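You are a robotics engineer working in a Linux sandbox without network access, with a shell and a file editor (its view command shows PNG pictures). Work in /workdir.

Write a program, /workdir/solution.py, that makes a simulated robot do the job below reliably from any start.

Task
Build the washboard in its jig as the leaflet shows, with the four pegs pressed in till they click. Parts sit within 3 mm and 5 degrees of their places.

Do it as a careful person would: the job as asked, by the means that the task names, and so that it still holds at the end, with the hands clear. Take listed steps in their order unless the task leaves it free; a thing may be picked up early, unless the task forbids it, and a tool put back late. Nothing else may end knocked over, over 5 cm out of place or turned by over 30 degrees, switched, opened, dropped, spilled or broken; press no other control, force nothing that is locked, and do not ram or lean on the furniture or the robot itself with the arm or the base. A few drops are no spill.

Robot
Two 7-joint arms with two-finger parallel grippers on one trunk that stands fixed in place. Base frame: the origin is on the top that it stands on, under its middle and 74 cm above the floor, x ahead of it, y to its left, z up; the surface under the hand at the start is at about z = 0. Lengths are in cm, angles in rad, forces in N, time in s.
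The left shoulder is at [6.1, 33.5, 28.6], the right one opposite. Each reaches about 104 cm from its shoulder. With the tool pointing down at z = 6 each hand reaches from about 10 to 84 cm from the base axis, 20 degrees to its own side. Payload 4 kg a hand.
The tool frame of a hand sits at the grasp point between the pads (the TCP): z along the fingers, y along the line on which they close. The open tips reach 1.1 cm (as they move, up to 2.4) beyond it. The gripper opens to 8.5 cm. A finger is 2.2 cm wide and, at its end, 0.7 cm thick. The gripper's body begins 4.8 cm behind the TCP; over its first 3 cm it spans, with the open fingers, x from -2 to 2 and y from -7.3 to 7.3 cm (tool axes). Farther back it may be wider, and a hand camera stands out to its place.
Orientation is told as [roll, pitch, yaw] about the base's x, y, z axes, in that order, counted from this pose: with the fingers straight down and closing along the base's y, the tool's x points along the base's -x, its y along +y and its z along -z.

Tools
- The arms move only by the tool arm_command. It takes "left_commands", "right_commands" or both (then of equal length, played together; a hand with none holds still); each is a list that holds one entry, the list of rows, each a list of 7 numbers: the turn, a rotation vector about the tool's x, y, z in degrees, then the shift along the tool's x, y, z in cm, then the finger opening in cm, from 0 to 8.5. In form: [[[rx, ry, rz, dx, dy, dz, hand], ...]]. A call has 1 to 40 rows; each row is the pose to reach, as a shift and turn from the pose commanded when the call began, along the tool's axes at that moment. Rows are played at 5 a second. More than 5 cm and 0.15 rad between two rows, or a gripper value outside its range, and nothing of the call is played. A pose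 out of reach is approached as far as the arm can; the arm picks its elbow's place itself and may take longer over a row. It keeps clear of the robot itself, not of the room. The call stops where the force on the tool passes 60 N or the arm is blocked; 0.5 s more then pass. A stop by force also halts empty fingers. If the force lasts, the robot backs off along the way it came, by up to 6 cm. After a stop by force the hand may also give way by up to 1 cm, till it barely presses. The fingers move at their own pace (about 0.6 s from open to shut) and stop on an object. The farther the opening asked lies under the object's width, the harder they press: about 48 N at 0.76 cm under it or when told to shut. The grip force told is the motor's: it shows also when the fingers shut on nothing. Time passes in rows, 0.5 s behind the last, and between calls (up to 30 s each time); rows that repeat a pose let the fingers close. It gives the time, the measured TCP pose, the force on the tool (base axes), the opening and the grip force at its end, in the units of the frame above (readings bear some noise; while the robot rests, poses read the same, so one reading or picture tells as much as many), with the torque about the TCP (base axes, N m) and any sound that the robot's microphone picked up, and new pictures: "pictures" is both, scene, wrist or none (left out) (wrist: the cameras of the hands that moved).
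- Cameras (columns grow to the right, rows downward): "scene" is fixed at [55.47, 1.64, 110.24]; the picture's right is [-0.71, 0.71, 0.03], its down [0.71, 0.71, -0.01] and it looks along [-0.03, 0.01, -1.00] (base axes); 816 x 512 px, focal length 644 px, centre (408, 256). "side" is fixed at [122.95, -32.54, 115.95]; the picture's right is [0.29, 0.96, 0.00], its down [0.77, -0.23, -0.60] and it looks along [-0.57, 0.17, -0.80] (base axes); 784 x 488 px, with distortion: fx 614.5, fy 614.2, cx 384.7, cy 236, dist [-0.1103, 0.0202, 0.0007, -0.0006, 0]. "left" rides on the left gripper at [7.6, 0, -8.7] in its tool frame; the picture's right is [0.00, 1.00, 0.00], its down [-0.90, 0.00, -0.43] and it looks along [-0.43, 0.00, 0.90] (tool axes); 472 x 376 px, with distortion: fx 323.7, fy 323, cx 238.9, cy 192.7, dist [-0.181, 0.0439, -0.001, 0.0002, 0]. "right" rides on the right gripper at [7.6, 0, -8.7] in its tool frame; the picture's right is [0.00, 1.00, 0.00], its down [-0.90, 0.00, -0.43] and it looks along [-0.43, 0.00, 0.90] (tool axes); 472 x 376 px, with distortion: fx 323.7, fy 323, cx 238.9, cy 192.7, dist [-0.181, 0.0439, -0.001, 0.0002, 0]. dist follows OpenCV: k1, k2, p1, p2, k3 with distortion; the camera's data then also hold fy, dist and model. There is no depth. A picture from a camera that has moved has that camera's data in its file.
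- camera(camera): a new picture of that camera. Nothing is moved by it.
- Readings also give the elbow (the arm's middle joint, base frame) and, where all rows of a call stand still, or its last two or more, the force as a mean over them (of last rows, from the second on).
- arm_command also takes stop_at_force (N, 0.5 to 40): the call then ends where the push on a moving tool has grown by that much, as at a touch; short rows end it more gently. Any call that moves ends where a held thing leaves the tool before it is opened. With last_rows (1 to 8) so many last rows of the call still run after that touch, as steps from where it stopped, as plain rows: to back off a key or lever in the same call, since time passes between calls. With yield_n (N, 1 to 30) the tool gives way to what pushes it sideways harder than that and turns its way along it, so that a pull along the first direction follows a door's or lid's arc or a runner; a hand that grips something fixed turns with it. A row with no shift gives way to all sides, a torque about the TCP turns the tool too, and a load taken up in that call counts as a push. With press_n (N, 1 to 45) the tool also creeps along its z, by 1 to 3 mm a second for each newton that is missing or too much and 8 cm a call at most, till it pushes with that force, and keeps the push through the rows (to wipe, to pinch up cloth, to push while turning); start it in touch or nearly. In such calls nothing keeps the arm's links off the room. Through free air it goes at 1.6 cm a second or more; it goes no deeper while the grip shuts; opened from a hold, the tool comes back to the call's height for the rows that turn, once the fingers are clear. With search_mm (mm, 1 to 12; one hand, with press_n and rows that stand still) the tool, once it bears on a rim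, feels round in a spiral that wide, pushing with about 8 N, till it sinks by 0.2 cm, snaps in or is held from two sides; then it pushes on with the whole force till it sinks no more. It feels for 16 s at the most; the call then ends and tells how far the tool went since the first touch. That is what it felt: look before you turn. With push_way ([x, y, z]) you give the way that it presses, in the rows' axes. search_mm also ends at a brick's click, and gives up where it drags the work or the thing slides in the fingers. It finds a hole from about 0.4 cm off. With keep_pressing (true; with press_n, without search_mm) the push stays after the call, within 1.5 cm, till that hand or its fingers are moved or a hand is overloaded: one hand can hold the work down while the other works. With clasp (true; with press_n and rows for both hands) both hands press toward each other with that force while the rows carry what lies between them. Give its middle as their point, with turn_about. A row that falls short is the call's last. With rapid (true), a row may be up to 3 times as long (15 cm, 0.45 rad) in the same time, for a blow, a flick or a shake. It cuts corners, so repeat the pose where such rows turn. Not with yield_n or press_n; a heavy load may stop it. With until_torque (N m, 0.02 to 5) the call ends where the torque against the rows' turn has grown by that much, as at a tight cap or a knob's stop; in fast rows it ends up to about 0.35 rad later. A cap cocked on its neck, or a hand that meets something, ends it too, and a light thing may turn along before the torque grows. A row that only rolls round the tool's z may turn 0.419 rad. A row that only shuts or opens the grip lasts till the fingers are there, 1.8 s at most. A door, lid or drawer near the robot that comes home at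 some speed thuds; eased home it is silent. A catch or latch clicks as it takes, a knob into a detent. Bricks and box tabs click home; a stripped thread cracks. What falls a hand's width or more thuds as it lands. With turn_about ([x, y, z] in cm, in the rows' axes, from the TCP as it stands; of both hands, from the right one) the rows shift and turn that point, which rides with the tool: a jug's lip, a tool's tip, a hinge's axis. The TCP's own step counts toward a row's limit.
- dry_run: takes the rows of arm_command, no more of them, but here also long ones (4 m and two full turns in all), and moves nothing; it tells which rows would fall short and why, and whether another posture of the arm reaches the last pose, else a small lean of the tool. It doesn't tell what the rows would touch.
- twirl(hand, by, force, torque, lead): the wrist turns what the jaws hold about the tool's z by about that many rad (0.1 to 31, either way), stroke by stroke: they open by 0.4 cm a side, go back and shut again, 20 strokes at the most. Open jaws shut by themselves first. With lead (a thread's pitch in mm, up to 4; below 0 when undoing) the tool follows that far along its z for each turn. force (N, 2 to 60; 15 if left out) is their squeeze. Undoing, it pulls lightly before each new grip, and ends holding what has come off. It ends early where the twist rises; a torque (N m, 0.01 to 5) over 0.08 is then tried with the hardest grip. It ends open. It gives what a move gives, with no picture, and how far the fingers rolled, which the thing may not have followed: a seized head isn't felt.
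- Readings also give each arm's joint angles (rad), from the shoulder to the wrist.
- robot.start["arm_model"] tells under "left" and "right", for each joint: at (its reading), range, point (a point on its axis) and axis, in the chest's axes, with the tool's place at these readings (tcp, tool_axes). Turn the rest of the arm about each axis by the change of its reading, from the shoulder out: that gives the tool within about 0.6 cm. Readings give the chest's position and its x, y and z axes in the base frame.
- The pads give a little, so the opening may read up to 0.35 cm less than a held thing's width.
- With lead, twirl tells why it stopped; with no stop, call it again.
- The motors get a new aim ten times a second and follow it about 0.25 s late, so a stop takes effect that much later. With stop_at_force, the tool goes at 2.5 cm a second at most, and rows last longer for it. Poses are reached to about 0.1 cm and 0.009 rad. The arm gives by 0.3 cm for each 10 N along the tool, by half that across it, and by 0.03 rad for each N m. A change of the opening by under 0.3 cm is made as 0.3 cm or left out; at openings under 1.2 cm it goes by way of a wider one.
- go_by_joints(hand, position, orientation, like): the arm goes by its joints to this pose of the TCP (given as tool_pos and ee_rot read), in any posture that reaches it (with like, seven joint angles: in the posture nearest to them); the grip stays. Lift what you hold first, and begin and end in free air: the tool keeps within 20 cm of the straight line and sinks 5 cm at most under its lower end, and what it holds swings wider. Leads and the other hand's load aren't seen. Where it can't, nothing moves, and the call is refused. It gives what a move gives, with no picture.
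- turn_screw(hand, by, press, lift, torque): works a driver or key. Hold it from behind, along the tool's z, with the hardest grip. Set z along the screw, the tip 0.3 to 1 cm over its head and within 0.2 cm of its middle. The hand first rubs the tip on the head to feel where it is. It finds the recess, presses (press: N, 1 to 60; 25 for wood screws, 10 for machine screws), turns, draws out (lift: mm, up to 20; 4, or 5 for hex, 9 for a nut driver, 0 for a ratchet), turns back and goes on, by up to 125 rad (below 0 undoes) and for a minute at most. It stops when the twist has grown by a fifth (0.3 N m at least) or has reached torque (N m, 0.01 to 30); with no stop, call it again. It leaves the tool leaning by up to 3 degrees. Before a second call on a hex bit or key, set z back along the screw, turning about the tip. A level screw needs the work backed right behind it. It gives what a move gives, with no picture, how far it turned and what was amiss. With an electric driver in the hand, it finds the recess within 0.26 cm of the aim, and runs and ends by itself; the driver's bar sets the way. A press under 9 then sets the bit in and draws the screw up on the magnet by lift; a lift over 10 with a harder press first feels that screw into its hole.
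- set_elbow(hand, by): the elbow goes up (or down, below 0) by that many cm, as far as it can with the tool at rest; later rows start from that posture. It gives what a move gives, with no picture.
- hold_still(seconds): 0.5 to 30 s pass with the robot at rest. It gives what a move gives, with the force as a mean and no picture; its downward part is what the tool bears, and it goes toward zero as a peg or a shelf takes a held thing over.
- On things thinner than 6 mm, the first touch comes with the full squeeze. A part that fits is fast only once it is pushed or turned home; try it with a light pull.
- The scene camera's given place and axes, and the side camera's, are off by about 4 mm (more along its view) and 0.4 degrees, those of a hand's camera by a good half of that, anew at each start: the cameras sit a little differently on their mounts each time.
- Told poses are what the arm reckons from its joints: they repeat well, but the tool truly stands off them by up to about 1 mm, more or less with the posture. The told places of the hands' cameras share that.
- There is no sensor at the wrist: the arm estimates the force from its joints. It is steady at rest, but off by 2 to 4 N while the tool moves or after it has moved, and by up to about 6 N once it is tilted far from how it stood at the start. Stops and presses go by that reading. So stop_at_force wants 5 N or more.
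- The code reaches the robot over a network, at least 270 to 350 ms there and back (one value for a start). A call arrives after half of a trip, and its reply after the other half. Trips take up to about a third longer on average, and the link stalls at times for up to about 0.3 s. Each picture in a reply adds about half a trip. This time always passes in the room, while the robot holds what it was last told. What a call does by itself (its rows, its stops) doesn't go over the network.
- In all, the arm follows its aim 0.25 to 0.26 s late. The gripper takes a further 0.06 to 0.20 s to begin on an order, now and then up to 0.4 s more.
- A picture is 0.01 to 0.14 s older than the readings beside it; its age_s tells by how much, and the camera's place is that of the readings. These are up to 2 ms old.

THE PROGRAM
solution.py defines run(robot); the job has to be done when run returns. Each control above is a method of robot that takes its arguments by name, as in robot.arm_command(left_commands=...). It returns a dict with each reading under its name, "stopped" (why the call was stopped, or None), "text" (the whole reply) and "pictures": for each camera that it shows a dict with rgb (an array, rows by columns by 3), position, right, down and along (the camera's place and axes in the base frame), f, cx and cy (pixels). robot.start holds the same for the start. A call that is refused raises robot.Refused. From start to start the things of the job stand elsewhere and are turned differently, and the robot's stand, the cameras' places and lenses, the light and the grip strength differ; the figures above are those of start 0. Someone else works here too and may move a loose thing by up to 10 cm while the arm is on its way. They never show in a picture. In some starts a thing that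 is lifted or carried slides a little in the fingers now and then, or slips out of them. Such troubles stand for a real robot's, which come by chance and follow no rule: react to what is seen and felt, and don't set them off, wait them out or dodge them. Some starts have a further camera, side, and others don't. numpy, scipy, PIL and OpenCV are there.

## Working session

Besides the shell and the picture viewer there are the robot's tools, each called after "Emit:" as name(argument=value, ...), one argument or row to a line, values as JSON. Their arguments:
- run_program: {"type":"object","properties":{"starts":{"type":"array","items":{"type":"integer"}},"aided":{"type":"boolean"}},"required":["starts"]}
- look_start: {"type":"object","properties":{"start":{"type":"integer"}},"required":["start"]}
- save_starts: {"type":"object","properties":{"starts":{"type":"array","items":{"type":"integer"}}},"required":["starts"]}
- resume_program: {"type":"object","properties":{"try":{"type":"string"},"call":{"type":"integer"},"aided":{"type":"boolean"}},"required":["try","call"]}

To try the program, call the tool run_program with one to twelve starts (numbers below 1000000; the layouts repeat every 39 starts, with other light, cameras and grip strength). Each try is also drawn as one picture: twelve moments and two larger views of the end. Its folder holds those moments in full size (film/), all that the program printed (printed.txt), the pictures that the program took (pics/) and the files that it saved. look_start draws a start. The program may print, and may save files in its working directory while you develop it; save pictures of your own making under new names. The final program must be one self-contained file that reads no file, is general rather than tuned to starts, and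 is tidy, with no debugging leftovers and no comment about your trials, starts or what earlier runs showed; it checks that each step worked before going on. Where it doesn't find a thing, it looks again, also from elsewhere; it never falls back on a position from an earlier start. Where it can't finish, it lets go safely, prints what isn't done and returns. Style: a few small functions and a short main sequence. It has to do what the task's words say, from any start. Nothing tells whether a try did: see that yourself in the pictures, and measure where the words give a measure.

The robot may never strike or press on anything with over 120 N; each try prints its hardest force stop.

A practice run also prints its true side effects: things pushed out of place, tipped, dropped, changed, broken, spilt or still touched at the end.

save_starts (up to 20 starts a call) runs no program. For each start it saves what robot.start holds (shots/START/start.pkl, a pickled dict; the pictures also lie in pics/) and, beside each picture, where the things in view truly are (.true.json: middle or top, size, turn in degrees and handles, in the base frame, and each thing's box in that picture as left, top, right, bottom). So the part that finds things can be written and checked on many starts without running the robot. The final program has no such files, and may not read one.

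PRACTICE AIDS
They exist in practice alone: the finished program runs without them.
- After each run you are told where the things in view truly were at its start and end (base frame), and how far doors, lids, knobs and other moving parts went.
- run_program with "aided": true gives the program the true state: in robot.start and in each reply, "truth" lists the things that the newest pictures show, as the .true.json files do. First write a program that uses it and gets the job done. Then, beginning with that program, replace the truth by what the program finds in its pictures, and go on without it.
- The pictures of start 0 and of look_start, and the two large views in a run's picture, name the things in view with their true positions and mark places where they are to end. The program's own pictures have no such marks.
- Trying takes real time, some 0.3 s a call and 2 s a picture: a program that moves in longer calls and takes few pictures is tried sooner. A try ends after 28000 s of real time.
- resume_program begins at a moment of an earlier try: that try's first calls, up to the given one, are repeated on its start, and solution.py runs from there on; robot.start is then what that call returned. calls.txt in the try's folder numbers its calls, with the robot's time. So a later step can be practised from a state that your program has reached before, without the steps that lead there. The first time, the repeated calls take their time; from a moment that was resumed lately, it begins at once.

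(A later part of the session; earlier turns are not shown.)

```bash
cd /workdir && wc -l src/*.py dev/*.py && cat src/10_geometry.py src/20_shapes.py
```

```text
  127 src/10_geometry.py
  191 src/20_shapes.py
  175 src/30_camera.py
  199 src/40_arm.py
  117 src/50_find.py
  107 src/60_bench.py
  164 src/70_work.py
   43 src/80_pegs.py
   53 src/90_main.py
   33 dev/aided.py
   11 dev/collect.py
   94 dev/log.py
    3 dev/mockhooks.py
    8 dev/probe1.py
 1325 total
"""Builds the washboard in its jig: leg, four rails, two boards, second leg, four pegs.

Lengths are in cm and angles in rad. A pose is a 4 x 4 matrix in the base frame, unless it is
said to be in another. Parts are found in the pictures of the hand cameras, and measured by laying
the edges of their known shapes on those in the picture: before the grasp, in the hand, and in place.
"""
from itertools import product

import cv2
import numpy as np
from numpy.linalg import inv, norm
from scipy.spatial.transform import Rotation

# ---------------------------------------------------------------- sizes of the kit

JIG_TOP = 1.0                        # the floor of the jig; its x runs from HEAD to FEET
MORTISES = (-15.2, -8.0, -3.0, 10.5)  # along a leg, from its middle
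RAIL_BODY, RAIL_END = 6.5, 8.4       # from a rail's middle to its shoulders and to its ends
BOARD_HALF_HEIGHT = 6.45
PEG_HEAD, PEG_SHANK, PEG_HALF = 0.95, 0.28, 1.2   # two radii, and the length of head and of shank
TRAY_TOP = 0.8                       # the parts are laid out on trays
HOLDERS = (-9.6, -3.2, 3.2, 9.6)     # along the rail tray, from its middle
BOARDS = ("head board", "ribbed panel")
WIDTHS = {"leg": 3.2, "rail": 2.4, "head board": 0.6, "ribbed panel": 0.6, "peg": 2 * PEG_HEAD}   # between the fingers
UP = np.array([0.0, 0.0, 1.0])


class Stuck(Exception):
    """A step did not work out."""


# ---------------------------------------------------------------- poses


def frame(position=(0, 0, 0), axes=np.eye(3)):
    pose = np.eye(4)
    pose[:3, :3], pose[:3, 3] = axes, position
    return pose


def shift(x=0.0, y=0.0, z=0.0):
    return frame((x, y, z))


def turn(x=0.0, y=0.0, z=0.0):
    return frame(axes=Rotation.from_rotvec([x, y, z]).as_matrix())


def twist(six):
    return shift(*six[:3]) @ turn(*six[3:])


def untwist(pose):
    return np.r_[pose[:3, 3], Rotation.from_matrix(pose[:3, :3]).as_rotvec()]


def level(x, y, z, yaw):
    return shift(x, y, z) @ turn(z=yaw)


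def heading(pose):
    return np.arctan2(pose[1, 0], pose[0, 0])


def apply(pose, points):
    return np.asarray(points) @ pose[:3, :3].T + pose[:3, 3]


def distance(a, b):
    return norm(a[:3, 3] - b[:3, 3])


def wrap(angle):
    return (angle + np.pi) % (2 * np.pi) - np.pi


def swing(start, end):
    """The rotation vector of the least turn that takes one direction to another."""
    axis = np.cross(start, end)
    if norm(axis) < 1e-9:
        return np.array([np.pi * (start @ end < 0), 0, 0])
    return axis / norm(axis) * np.arctan2(norm(axis), start @ end)


def line(start, end, step, turn_step=0.12):
    """Evenly spaced poses after start, up to end."""
    change = untwist(inv(start) @ end)
    count = int(max(1, np.ceil(norm(change[:3]) / step), np.ceil(norm(change[3:]) / turn_step)))
    return [start @ twist(change * k / count) for k in range(1, count + 1)]


def box(middle, half):
    return frame(middle), np.array(half, float)


def placed(pose, boxes):
    return [(pose @ place, half) for place, half in boxes]


def box_points(boxes, spacing=1.5):
    """Points that fill the boxes."""
    grids = [apply(place, list(product(*(np.linspace(-size, size, int(2 * size / spacing) + 2) for size in half))))
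             for place, half in boxes]
    return np.concatenate([np.zeros((0, 3)), *grids])


def gaps(points, boxes):
    """How far each point is from the nearest box; below 0 inside one."""
    nearest = np.full(points.shape[:-1], np.inf)
    for place, half in boxes:
        beyond = np.abs((points - place[:3, 3]) @ place[:3, :3]) - half
        nearest = np.minimum(nearest, norm(np.maximum(beyond, 0), axis=-1) + np.minimum(beyond.max(-1), 0))
    return nearest


def hidden(eye, points, boxes):
    """Which points have a box between them and the eye."""
    blocked = np.zeros(len(points), bool)
    for place, half in boxes:
        start = (eye - place[:3, 3]) @ place[:3, :3]
        rays = (points - eye) @ place[:3, :3] + 1e-12
        near, far = (0.01 - half - start) / rays, (half - 0.01 - start) / rays
        enter, leave = np.minimum(near, far).max(1), np.maximum(near, far).min(1)
        blocked |= (enter < leave) & (enter < 1) & (leave > 0)
    return blocked


# ---------------------------------------------------------------- shapes


class Shape:
    """Boxes that stand for a thing, and points on its edges, each with the edge's direction and darker side."""

    def __init__(self, *boxes):
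        self.boxes = list(boxes)
        self.edges = np.zeros((0, 3, 3))

    def add(self, points, along, darker=(0, 0, 0)):
        self.edges = np.r_[self.edges, np.stack(np.broadcast_arrays(points, along, darker), axis=1)]

    def line(self, start, end, count, darker=(0, 0, 0)):
        along = np.subtract(end, start)
        self.add(np.linspace(start, end, count + 2)[1:-1], along / norm(along), darker)

    def rectangle(self, middle, half_x, half_y, counts, dark_inside=0):
        x, y, z = middle
        for side in (-1, 1):
            dark = -side * dark_inside
            self.line((x - half_x, y + side * half_y, z), (x + half_x, y + side * half_y, z), counts[0], (0, dark, 0))
            self.line((x + side * half_x, y - half_y, z), (x + side * half_x, y + half_y, z), counts[1], (dark, 0, 0))

    def circle(self, z, radius, count, dark_inside=0):
        angles = np.linspace(0, 2 * np.pi, count, endpoint=False)
        outward = np.c_[np.cos(angles), np.sin(angles), np.zeros(count)]
        self.add(radius * outward + z * UP, np.cross(UP, outward), -dark_inside * outward)

    def seen_from(self, eye):
        return self.edges


class Plate(Shape):
    """A plate on the table, known by its outline."""

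    def __init__(self, half_x, half_y, top, dark, *boxes):
        super().__init__(box((0, 0, top / 2), (half_x, half_y, top / 2)), *boxes)
        self.dark = dark
        self.rectangle((0, 0, top), half_x, half_y, (int(2.5 * half_x) + 5, int(2.5 * half_y) + 5), dark_inside=1)

    def seen_from(self, eye):
        edges = self.edges.copy()
        edges[np.sum((eye - edges[:, 0]) * edges[:, 2], axis=1) < 0, 0, 2] = 0
        edges[:, 2] *= self.dark
        return edges


class Board(Shape):
    """Upright, with its faces toward y; known by its outline and, if it has ribs, by their ends."""

    def __init__(self, half_width, bevel, ribs=0):
        super().__init__(box((0, 0, 0), (half_width - 0.1, 0.1, BOARD_HALF_HEIGHT - 0.1)))
        self.core, self.bevel, self.ribs = np.array([half_width, 0.3, BOARD_HALF_HEIGHT]) - bevel, bevel, ribs
        rate = np.pi * ribs / half_width
        for x, side in product(np.linspace(-half_width, half_width, 4 * ribs + 1)[1:-1], (-1, 1)):
            along = np.array([1, -side * 0.09 * rate * np.sin(rate * x), 0])
            self.add([(x, side * (0.21 + 0.09 * np.cos(rate * x)), BOARD_HALF_HEIGHT)], along / norm(along))

    def seen_from(self, eye):
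        shape = Shape()
        for axis, signs in product(range(3), product((-1, 1), repeat=2)):
            out, along = np.insert(signs, axis, 0), np.eye(3)[axis]
            middle = out * self.core
            faces = np.sum(out * (eye - middle) > 0)
            normal = np.cross(along, eye - middle) if faces == 1 else out
            middle = middle + self.bevel * normal / norm(normal) * np.sign(normal @ out)
            if (faces == 1 or (faces == 2 and axis == 1)) and (axis > 0 or (out[2] > 0 and not self.ribs)):
                shape.line(middle - along * self.core, middle + along * self.core, 6 if axis == 1 else 16)
        return np.r_[self.edges, shape.edges]


class Peg(Shape):
    """Head up, with its neck at the origin; known by its outline."""

    def __init__(self):
        heads = [(turn(z=yaw) @ shift(z=PEG_HALF / 2), np.array([0.88, 0.37, PEG_HALF / 2]))
                 for yaw in np.arange(4) * np.pi / 4]
        super().__init__(*heads, box((0, 0, -PEG_HALF / 2), (PEG_SHANK, PEG_SHANK, PEG_HALF / 2)))

    @staticmethod
    def holds(points, spare=0.0):
        radius = np.where(points[..., 2] > -spare, PEG_HEAD, PEG_SHANK)
        return (np.abs(points[..., 2]) < PEG_HALF + spare) & (norm(points[..., :2], axis=-1) < radius + spare)

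    def seen_from(self, eye):
        shape = Shape()
        for radius, end, count in ((PEG_HEAD, PEG_HALF, 32), (PEG_SHANK, -PEG_HALF, 16)):
            shape.circle(end, radius - 0.02, count)
            for side in (-1, 1):
                angle = np.arctan2(eye[1], eye[0]) + side * np.arccos(min(1, radius / norm(eye[:2])))
                edge = radius * np.array([np.cos(angle), np.sin(angle), 0])
                shape.line(edge, edge + end * UP, 8)
        shape.circle(0, PEG_HEAD - 0.02, 32)
        points = shape.edges[:, 0]
        shape.edges[:, 2] = np.where(points[:, 2:] < 0, -0.5, 0.5) * PEG_HALF * UP - points
        rays = (eye - points) / norm(eye - points, axis=1, keepdims=True)
        depths = np.linspace(-2.5, 2.5, 51)[:, None, None]
        return shape.edges[~self.holds(points + depths * rays, -0.04).any(0)]


def jig_shape():
    stops = [box((x, y, 1.5), (1.5, 0.4, 0.5)) for x in (-11.6, 13.5) for y in (-2.15, 2.15)]
    ends = [box((x, 0, 1.5), (0.4, 1.5, 0.5)) for x in (-17.55, 17.55)]
    return Plate(19, 4, JIG_TOP, True, *stops, *ends)


def leg_shape():
    cuts = np.reshape([-17, *np.add.outer(MORTISES, (-0.675, 0.675)).ravel(), 17], (-1, 2))
    shape = Shape(*(box((0, y, 0), (17, 0.41, 1)) for y in (-1.19, 1.19)),
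                  *(box(((a + b) / 2, 0, 0), ((b - a) / 2, 1, 1)) for a, b in cuts))
    shape.rectangle((0, 0, 1), 17, 1.6, (44, 5))
    for x in MORTISES:
        shape.rectangle((x, 0, 1), 0.675, 0.775, (5, 5), dark_inside=1)
    return shape


def rail_shape():
    """Upright, with its grooves facing along x."""
    side, lip, tenon_x, tenon_y = 1.185, 0.38, 0.6, 0.7
    cheeks = [box((0, k * (side + lip) / 2, 0), (side, (side - lip) / 2, RAIL_BODY)) for k in (-1, 1)]
    shape = Shape(box((0, 0, 0), (tenon_x, tenon_y, RAIL_END)), *cheeks)
    for i, j in product((-1, 1), repeat=2):
        shape.line((i * side, j * side, -RAIL_BODY), (i * side, j * side, RAIL_BODY), 14)
        shape.line((i * side, j * lip, -RAIL_BODY), (i * side, j * lip, RAIL_BODY), 14, darker=(0, -j, 0))
        shape.line((-side, i * side, j * RAIL_BODY), (side, i * side, j * RAIL_BODY), 6)
        for k in (-1, 1):
            shape.line((i * side, j * lip, k * RAIL_BODY), (i * side, j * side, k * RAIL_BODY), 3)
            shape.line((i * tenon_x, j * tenon_y, k * RAIL_BODY), (i * tenon_x, j * tenon_y, k * RAIL_END), 3)
    for k in (-1, 1):
        shape.circle(k * RAIL_END, 0.295, 16, dark_inside=1)
    return shape


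def hole_shape():
    """The hole in the end of a tenon."""
    shape = Shape()
    shape.circle(0, 0.295, 24, dark_inside=1)
    return shape


def rail_tray_shape():
    holders = [box((x, y, top / 2), (half, half, top / 2))
               for x, half, top in ((-3.2, 1.6, 2.9), (3.6, 1.1, 2.2)) for y in HOLDERS]
    return Plate(6.5, 12, TRAY_TOP, False, *holders)


def leaflet_shape():
    """A sheet that leans toward y over its base plate."""
    sheet = shift(0, -2.9, 13.3) @ turn(x=-0.47), np.array([21.5, 0.8, 15.0])
    return Plate(21, 9.65, 0.3, False, sheet, box((0, 3, 9), (14, 5.5, 9)))


def pad_shape():
    """The pads of the open fingers, in the tool's frame."""
    shape = Shape()
    for k in (-1, 1):
        shape.line((1.125, k * 4.39, -2.5), (1.125, k * 4.39, 0.6), 12, darker=(0, -k, 0))
        shape.line((1.125, k * 4.9, -2.5), (1.125, k * 4.9, -0.2), 10, darker=(0, k, 0))
        shape.line((1.125, k * 4.4, -2.74), (1.125, k * 4.9, -2.74), 4)
        shape.line((-1.125, k * 4.275, -2.5), (-1.125, k * 4.275, 0.6), 12, darker=(0, k, 0))
        shape.line((-0.7, k * 4.275, 1.06), (0.6, k * 4.275, 1.06), 6, darker=(0, 0, -1))
    return shape


PADS = pad_shape()
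SHAPES = {"jig": jig_shape(), "leg": leg_shape(), "rail": rail_shape(), "peg": Peg(), "hole": hole_shape(),
          "head board": Board(2.95, 0.14), "ribbed panel": Board(6.1, 0.02, ribs=14),
          "rail tray": rail_tray_shape(), "leg tray": Plate(18.5, 6, TRAY_TOP, False), "leaflet": leaflet_shape()}
FLAT = (0.5, 0.5, 0.01, 0.0003, 0.0003, 0.06)   # how far a thing may be from where it was seen, along and about its axes
SPREADS = {"leg": (0.5, 0.5, 0.2, 0.1, 0.01, 0.06), "rail": (0.5, 0.5, 0.01, 0.01, 0.01, 0.2),
           "peg": (0.4, 0.4, 0.4, 0.2, 0.2, 0.001),
           "head board": (0.5, 0.5, 0.01, 0.03, 0.0003, 0.1), "ribbed panel": (0.5, 0.5, 0.01, 0.03, 0.0003, 0.1)}


class Thing:
    """Something on the table, where it was last seen."""

    def __init__(self, kind, pose):
        self.kind, self.pose = kind, pose
        self.shape = SHAPES[kind]
        self.built = False      # whether it is in its place in the washboard

    @property
    def spread(self):
        return np.array(FLAT if self.built else SPREADS.get(self.kind, FLAT))

    def boxes(self):
        return placed(self.pose, self.shape.boxes)
```

```bash
cd /workdir && cat src/30_camera.py src/40_arm.py
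```

```text
# ---------------------------------------------------------------- pictures


class View:
    """A picture, the camera that took it, and the boxes of the fingers in it."""

    def __init__(self, picture, mount=np.eye(4), tool=None, fingers=()):
        self.rgb = cv2.GaussianBlur(picture["rgb"].astype(np.float32), (0, 0), 0.6)
        axes = np.array([picture["right"], picture["down"], picture["along"]]).T
        self.told = frame(picture["position"], Rotation.from_matrix(axes).as_matrix())
        self.pose = self.told @ mount
        self.focal = np.array([picture["f"], picture.get("fy", picture["f"])])
        self.centre = np.array([picture["cx"], picture["cy"]])
        self.distortion = np.array(picture.get("dist", np.zeros(5)), float)
        self.tool, self.fingers = tool, list(fingers)

    @property
    def eye(self):
        return self.pose[:3, 3]

    def lens(self, points):
        """The pixels of points that are given in the camera's frame."""
        depth = np.maximum(points[..., 2], norm(points[..., :2], axis=-1) / 3 + 0.01)
        x, y = points[..., 0] / depth, points[..., 1] / depth
        k1, k2, p1, p2, k3 = self.distortion
        r = np.minimum(x * x + y * y, 2)
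        gain = 1 + r * (k1 + r * (k2 + r * k3))
        bent = [x * gain + 2 * p1 * x * y + p2 * (r + 2 * x * x), y * gain + p1 * (r + 2 * y * y) + 2 * p2 * x * y]
        return np.stack(bent, axis=-1) * self.focal + self.centre

    def pixels(self, points):
        return self.lens(apply(inv(self.pose), points))

    def rays(self, pixels):
        lens = np.array([[self.focal[0], 0, self.centre[0]], [0, self.focal[1], self.centre[1]], [0, 0, 1]])
        flat = cv2.undistortPoints(np.reshape(pixels, (-1, 1, 2)).astype(float), lens, self.distortion)[:, 0]
        return np.c_[flat, np.ones(len(flat))] @ self.pose[:3, :3].T

    def on_plane(self, pixels, z):
        rays = self.rays(pixels)
        return self.eye + rays * (z - self.eye[2]) / rays[:, 2:]

    def shows(self, points, boxes=()):
        """Which points lie in the picture and behind neither a finger nor one of the boxes."""
        pixels = self.pixels(points)
        inside = ((pixels > 3) & (pixels < np.array(self.rgb.shape[1::-1]) - 4)).all(1)
        inside[inside] = ~hidden(self.eye, points[inside], [*self.fingers, *boxes])
        return inside

    def tinted(self, tint, boxes):
        """A weighted sum of the log colours, less its wider mean; NaN on the picture's rim, the fingers and the boxes."""
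        clear = np.pad(np.ones(np.subtract(self.rgb.shape[:2], 2), np.float32), 1)
        for one in [*self.fingers, *boxes]:
            cv2.fillConvexPoly(clear, cv2.convexHull(self.pixels(box_points([one], 4)).astype(np.int32)), 0)
        tinted = np.log(self.rgb + 8) @ np.float32(tint)
        mean = cv2.blur(tinted * clear, (151, 151)) / (cv2.blur(clear, (151, 151)) + 1e-6)
        return np.where(clear > 0, tinted - mean, np.nan)


def sample(image, pixels):
    """The image at pixels, which come as an array of rows by columns by 2."""
    pixels = pixels.astype(np.float32)
    return cv2.remap(image, pixels[..., 0], pixels[..., 1], cv2.INTER_CUBIC, borderMode=cv2.BORDER_REPLICATE)


def nearest_edges(view, edges, pose, reach):
    """For edges at a pose in the camera's frame: the nearby edges of the picture, their normals and weights."""
    pixels = view.lens(apply(pose, edges[:, 0]))
    along, darker = (view.lens(apply(pose, edges[:, 0] + 0.01 * edges[:, k])) - pixels for k in (1, 2))
    along /= norm(along, axis=1, keepdims=True) + 1e-12
    normals = along[:, ::-1] * [1, -1]
    offsets = np.arange(-reach - 1.5, reach + 1.6, 0.5)
    across = pixels[:, None] + offsets[:, None] * normals[:, None]
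    colours = np.mean([sample(view.rgb, across + k * along[:, None]) for k in (-1.5, 0, 1.5)], axis=0)
    change = colours[:, 2:] - colours[:, :-2]
    grey = change.mean(2)
    strength = np.sqrt(grey ** 2 + 3 * change.var(2))
    strength[np.sum(darker * normals, axis=1)[:, None] * grey > 0] = 0
    before, here, after, offsets = strength[:, :-2], strength[:, 1:-1], strength[:, 2:], offsets[2:-2]
    score = np.sqrt(here) * ((here > before) & (here >= after)) * np.exp(-0.5 * (offsets / reach) ** 2)
    best = np.arange(len(edges)), score.argmax(1)
    found = score[best] > 0
    bend = np.minimum(before[best] - 2 * here[best] + after[best], -1e-6)
    offset = offsets[best[1]] + found * 0.25 * (before[best] - after[best]) / bend
    return pixels + offset[:, None] * normals, normals, found * np.clip((here[best] - 1.5) / 8, 0, 1)


def align(sightings, poses_for, spread, start=None, reaches=(8, 4, 2, 2)):
    """Find the numbers that lay edges on those of the pictures.

    sightings are pairs of a view and edges; poses_for(numbers) gives the pose of each in its
    camera's frame; spread is how far from 0 each number is likely to be. Returns the numbers and,
    for each, the share of the edge points that tell of it and lie on an edge of the picture.
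    """
    spread = np.array(spread, float)
    numbers = np.zeros(len(spread)) if start is None else np.array(start, float)
    for reach in reaches:
        found = [nearest_edges(view, edges, pose, reach) for (view, edges), pose in zip(sightings, poses_for(numbers))]
        pixels, normals, weights = (np.concatenate(part) for part in zip(*found))

        def misses(guess):
            drawn = [view.lens(apply(pose, edges[:, 0])) for (view, edges), pose in zip(sightings, poses_for(guess))]
            return np.sum((np.concatenate(drawn) - pixels) * normals, axis=1)

        miss = misses(numbers)
        slopes = np.array([misses(numbers + 1e-3 * nudge) - miss for nudge in np.diag(spread)]).T / 1e-3
        step = np.zeros(len(spread))
        for scale in np.geomspace(reach / 2, max(0.35, reach / 8), 8):
            weighted = slopes.T * 4 * weights / (1 + ((miss + slopes @ step) / scale) ** 2) ** 2
            step = -np.linalg.solve(weighted @ slopes + np.eye(len(step)), weighted @ miss + numbers / spread)
        numbers = numbers + step * spread
    agrees = (np.abs(miss + slopes @ step) < 0.8) * np.minimum(1, 3 * weights)
    return numbers, agrees @ slopes ** 2 / (np.sum(slopes ** 2, axis=0) + 1e-9)


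def sighting(view, thing, pose, boxes):
    """The view and those edges of the thing that it shows, if the thing is at this pose."""
    edges = thing.shape.seen_from(apply(inv(pose), view.eye))
    return view, edges[view.shows(apply(pose, edges[:, 0]), [*boxes, *placed(pose, thing.shape.boxes)])]


def fit(views, thing, spread, boxes=(), pivot=None, start=np.zeros(6), reaches=(8, 4, 2, 2)):
    """The thing's pose near its last one, and how well the pictures bear it out, from 0 to 1.

    spread is how far it may have shifted along and turned about the axes of pivot, or its own.
    """
    pivot = thing.pose if pivot is None else pivot
    rest = inv(pivot) @ thing.pose
    for stage in (reaches[:1], reaches[1:]):
        sightings = [sighting(view, thing, pivot @ twist(start) @ rest, boxes) for view in views]
        sightings = [(view, edges) for view, edges in sightings if len(edges) >= 12]
        if not sightings:
            return thing.pose, 0.0
        cameras = [inv(view.pose) @ pivot for view, _ in sightings]

        def poses_for(six):
            moved = twist(six) @ rest
            return [camera @ moved for camera in cameras]

        start, support = align(sightings, poses_for, spread, start, stage)
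    return pivot @ twist(start) @ rest, support[:3][np.array(spread[:3]) >= 0.5 * max(spread[:3])].min()


def refit(views, thing, spread, boxes, pivot=None, starts=()):
    """Like fit, but it looks farther off only if the pictures do not clearly show the thing near its last pose."""
    fits = [fit(views, thing, np.divide(spread, 3), boxes, pivot, reaches=(2.5, 2, 2))]
    if fits[0][1] < 0.65:
        fits += [fit(views, thing, spread, boxes, pivot, np.array(start, float)) for start in (np.zeros(6), *starts)]
    pose, support = max(fits, key=lambda result: result[1])
    return (pose, support) if support > fits[0][1] + 0.1 else fits[0]


def calibrate(arm, views, things):
    """Find how the hand's camera sits, from its own finger pads and from things that several views show."""
    def poses(numbers):
        return [thing.pose @ twist(six) for thing, six in zip(things, numbers[6:].reshape(-1, 6))]

    def in_cameras(numbers):
        mount, moved = twist(numbers[:6]), poses(numbers)
        return [inv(arm.camera @ mount), *(inv(view.told @ mount) @ moved[k] for view, k in pairs)]

    pads = View(arm.robot.start["pictures"][arm.hand]), PADS.edges
    boxes = [one for thing in things for one in thing.boxes()]
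    spread = np.concatenate([[0.25] * 3, [0.005] * 3, *(thing.spread for thing in things)])
    numbers = np.r_[untwist(arm.mount), np.zeros(6 * len(things))]
    pairs = list(product(views, range(len(things))))
    for reaches in ((5, 3), (2, 2)) if things else ((16, 12, 8, 4, 2, 2),):
        seen = {(view, k): sighting(view, things[k], poses(numbers)[k], boxes) for view, k in pairs}
        pairs = [pair for pair in pairs if len(seen[pair][1]) >= 12]
        numbers, _ = align([pads, *(seen[pair] for pair in pairs)], in_cameras, spread, numbers, reaches)
        arm.mount = twist(numbers[:6])
        for view in views:
            view.pose = view.told @ arm.mount


# ---------------------------------------------------------------- arms

DOWN = frame(axes=np.diag([-1.0, 1.0, -1.0]))   # the tool at roll, pitch and yaw 0
OPEN = 8.5
CARRY = 8.0                                     # loads go this high over the table, in case they slide in the fingers


def tip_reach(opening):
    """How far the finger tips reach beyond the TCP."""
    return np.interp(opening, [0, 2.5, 4.5, 6.5, 8.5], [2.4, 2.33, 2.12, 1.72, 1.1])


def finger_boxes(opening):
    """What the fingers hide from the hand's camera, in the tool's frame."""
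    tip, half = tip_reach(opening), opening / 2
    return [box((0, side * y, z), size) for side in (-1, 1) for y, z, size in (
        (half + 0.35, tip - 1.9, (1.15, 0.45, 2.0)), (half + 1.0, tip - 2.3, (0.95, 0.45, 1.8)),
        (half + 1.9, tip - 5.6, (1.9, 1.9, 2.1)))]


def hand_balls(opening):
    """Balls (x, y, z, radius) that stand for the hand, in the tool's frame."""
    tip, half = tip_reach(opening), opening / 2
    finger = [(x, half + y, tip - z, 0.04) for x in np.linspace(-1.1, 1.1, 5)
              for y, z in ((0, 0), (0.7, 0), (0, 0.7), (1.3, 0.7), (0, 1.5), (1.3, 1.5))]
    finger += [(x, half + 0.65, tip - z, 0.7) for x in (-0.5, 0.5) for z in (2.2, 3.2)]
    finger += [(x, y, z, 1.0) for x in (-0.8, 0.8) for y, z in (
        (half + 1.0, tip - 4.5), (half + 2.2, tip - 4.8), (3.2 + 0.7 * half, tip - 6.5), (5.4 + 0.25 * half, -6.8))]
    body = [(0, 0, -6.9, 2.1), (-4.2, 0, -10, 2.6), (8, 0, -10, 2.5), (6, -2.5, -15, 3), (6, 2.5, -15, 3)]
    body += [(0, 0, -z, 4.3 if z < 20 else 5.5) for z in (11, 15, 19, 23, 27, 31)]
    return np.array([*finger, *np.multiply(finger, [1, -1, 1, 1]), *body])


class Arm:
    """One arm: its readings, its reach and its plain moves."""

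    def __init__(self, robot, hand):
        self.robot, self.hand, self.reply = robot, hand, robot.start
        self.aim, self.opening = self.pose, OPEN
        self.camera = inv(self.pose) @ View(robot.start["pictures"][hand]).told
        self.mount = np.eye(4)               # the camera's true pose in its told one
        self.load, self.hold = None, None    # what is in the hand, and its pose in the tool's frame
        model = robot.start["arm_model"][hand]
        shoulder, elbow, wrist = np.array(model["point"])[[1, 3, 5]]
        self.shoulder = shoulder + robot.start["chest position"]
        self.lengths = norm(elbow - shoulder), norm(wrist - elbow), norm(model["tcp"] - wrist)
        self.signs, turned = [], np.eye(3)
        for axis, angle in zip(model["axis"], model["at"]):
            straight = turned.T @ axis
            self.signs.append(np.sign(straight.sum()))
            turned = turned @ turn(*straight * angle)[:3, :3]

    def reading(self, name):
        return self.reply[f"{self.hand}_{name}"]

    @property
    def pose(self):
        return frame(self.reading("tool_pos"), Rotation.from_euler("xyz", self.reading("ee_rot")).as_matrix()) @ DOWN

    @property
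    def gap(self):
        return self.reading("finger_gap")

    def posture(self, poses):
        """For an array of tool poses, with the elbow up: joint angles, elbow, wrist, and room left in the joints."""
        upper, fore, hand = self.lengths
        wrist = poses[:, :3, 3] - hand * poses[:, :3, 2]
        out = wrist - self.shoulder
        span, bearing = norm(out, axis=1), np.arctan2(out[:, 1], out[:, 0])
        bend = np.arccos(np.clip((span ** 2 - upper ** 2 - fore ** 2) / (2 * upper * fore), -1, 1))
        lean = np.arccos(out[:, 2] / span) - np.arctan2(fore * np.sin(bend), upper + fore * np.cos(bend))
        elbow = self.shoulder + Rotation.from_euler("ZY", np.c_[bearing, lean]).apply(upper * UP)
        rest = Rotation.from_euler("ZY", np.c_[bearing, lean + bend]).inv().as_matrix() @ poses[:, :3, :3]
        roll, flex = np.arctan2(rest[:, 1, 2], rest[:, 0, 2]), np.arccos(np.clip(rest[:, 2, 2], -1, 1))
        spin = np.arctan2(-rest[:, 2, 1], rest[:, 2, 0])
        room = np.min([(upper + fore - 0.9 - span) / 10, (span - 30) / 10, 1.9 - np.abs(roll),
                       flex - 0.35, 1.97 - flex, 2.8 - np.abs(spin)], axis=0)
        return np.c_[bearing, lean, 0 * lean, bend, roll, flex, spin] * self.signs, elbow, wrist, room

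    def drawn_in(self, poses):
        """The poses, with those beyond the arm's reach moved level toward the shoulder."""
        upper, fore, hand = self.lengths
        out = poses[:, :3, 3] - hand * poses[:, :3, 2] - self.shoulder
        radius = norm(out[:, :2], axis=1)
        limit = np.sqrt(np.maximum((upper + fore - 1.0) ** 2 - out[:, 2] ** 2, 1)) - 0.6 * np.maximum(out[:, 2] - 27, 0)
        poses = poses.copy()
        poses[:, :2, 3] -= out[:, :2] * np.maximum(0, 1 - limit / radius)[:, None]
        return poses

    def raised(self, pose, by):
        return self.drawn_in((shift(z=by) @ pose)[None])[0]

    def clearance(self, poses, opening, boxes, carried=np.zeros((0, 3))):
        """For an array of tool poses: how near hand, arm and carried points come to the boxes."""
        _, elbow, wrist, _ = self.posture(poses)
        balls = np.r_[hand_balls(opening), np.pad(carried, ((0, 0), (0, 1)))]
        centres = balls[:, :3] @ poses[:, :3, :3].transpose(0, 2, 1) + poses[:, None, :3, 3]
        links = np.stack([elbow + (end - elbow) * k for end in (wrist, self.shoulder) for k in (0.2, 0.4, 0.6, 0.8)], 1)
        return np.minimum((gaps(centres, boxes) - balls[:, 3]).min(1), gaps(links, boxes).min(1) - 5)

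    def play(self, poses, **options):
        """Run through the poses; True if nothing stopped the arm."""
        for first in range(0, len(poses), 24):
            changes = [untwist(inv(self.aim) @ pose) for pose in poses[first:first + 24]]
            rows = [[*np.degrees(six[3:]).tolist(), *six[:3].tolist(), float(self.opening)] for six in changes]
            self.reply = self.robot.arm_command(**{f"{self.hand}_commands": [rows]}, **options)
            done = not self.reply["stopped"] and "out of reach" not in self.reply["text"]
            self.aim = poses[first:first + 24][-1] if done and "press_n" not in options else self.pose
            if self.load:
                self.load.pose = self.pose @ self.hold
                if self.gap < min(0.7, WIDTHS[self.load.kind] / 2):
                    lost, self.load = self.load, None
                    raise Stuck(f"the {lost.kind} slipped out of the hand")
            if not done:
                return False
        return True

    def arrive(self, poses):
        """Run through poses in free air, and learn from where the arm ends how its aim lies."""
        if not self.play([*poses, poses[-1]]):
            raise Stuck(f"the {self.hand} arm was stopped on its way: {self.reply['stopped'] or 'out of reach'}")
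        error = untwist(inv(self.aim) @ self.pose)
        self.aim = self.aim @ twist(error * (1 if norm(error[:3]) > 0.2 else 0.4))

    def go(self, pose, step=2.5):
        self.arrive(line(self.aim, pose, step))

    def way_to(self, pose, boxes):
        load = placed(self.hold, self.load.shape.boxes) if self.load else ()
        return route(self, self.aim, pose, boxes, max(self.gap, self.opening), load)

    def travel(self, pose, boxes):
        poses = self.way_to(pose, boxes)
        if poses is None:
            raise Stuck(f"the {self.hand} arm has no free way")
        self.arrive(poses)

    def feel(self, pose, force, step=0.12):
        """Move gently to the pose; True if it met no such force."""
        return self.play(line(self.aim, pose, step), stop_at_force=force)

    def set_opening(self, opening):
        self.opening = opening
        self.play([self.aim] * 3)

    def go_by_joints(self, pose):
        angles = Rotation.from_matrix((pose @ DOWN)[:3, :3]).as_euler("xyz")
        self.reply = self.robot.go_by_joints(hand=self.hand, position=pose[:3, 3].tolist(), orientation=angles.tolist(),
                                             like=self.posture(pose[None])[0][0].tolist())
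        self.aim = self.pose

    def look(self):
        picture = self.robot.camera(camera=self.hand)["pictures"][self.hand]
        tool = View(picture).told @ inv(self.camera)
        return View(picture, self.mount, tool, placed(tool, finger_boxes(self.gap)))

    def looking_at(self, point, axes, away):
        """The tool pose with these axes that has the point in the middle of the picture, so far away."""
        camera = frame(axes=axes[:3, :3]) @ self.camera
        return frame(point - away * camera[:3, 2] - camera[:3, 3], axes[:3, :3])


def lean_and_yaw(pose):
    lean = swing(-UP, pose[:3, 2])
    return lean, heading(turn(*-lean) @ pose @ DOWN)


def arch(start, end, height, winding):
    """Poses that rise to a height, cross over while they turn the given way round, and come down."""
    (lean, yaw), (end_lean, end_yaw) = lean_and_yaw(start), lean_and_yaw(end)
    spin = wrap(end_yaw - yaw) + 2 * np.pi * winding
    top, end_top = shift(z=height - start[2, 3]) @ start, shift(z=height - end[2, 3]) @ end
    count = int(max(distance(top, end_top) / 2.5, (abs(spin) + norm(end_lean - lean)) / 0.13)) + 1
    across = [frame(top[:3, 3] + k * (end_top - top)[:3, 3]) @ turn(*lean + k * (end_lean - lean))
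              @ turn(z=yaw + k * spin) @ DOWN for k in np.linspace(0, 1, count + 1)[1:]]
    return np.array([*line(start, top, 2.5), *across, *line(end_top, end, 2.5)])


def route(arm, start, end, boxes, opening, load=()):
    """A free way from one tool pose to another, as low as may be; None if there is none.

    load is the boxes of what the hand carries, in the tool's frame.
    """
    carried = box_points(load)
    lowest = max(start[2, 3], end[2, 3])
    if len(carried) and norm((end - start)[:2, 3]) > 9:
        lowest = max(lowest, start[2, 3] + CARRY - apply(start, carried)[:, 2].min())
    spin = wrap(lean_and_yaw(end)[1] - lean_and_yaw(start)[1])
    for margin, height, winding in product((1.5, 0.5), np.arange(lowest, max(lowest, 42) + 1, 3), (0, -np.sign(spin))):
        poses = arm.drawn_in(arch(start, end, height, winding))
        poses[-1] = end
        if arm.posture(poses)[3].min() < min(0, arm.posture(start[None])[3][0]) - 0.1:
            continue
        from_ends = np.minimum(*(norm(poses[:, :3, 3] - pose[:3, 3], axis=1) for pose in (start, end)))
        if np.all(arm.clearance(poses, opening, boxes, carried) > np.minimum(margin, 0.25 * from_ends - 0.3)):
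            return [pose for a, b in zip([start, *poses], poses) for pose in line(a, b, 4.5, 0.14)]
    return None
```

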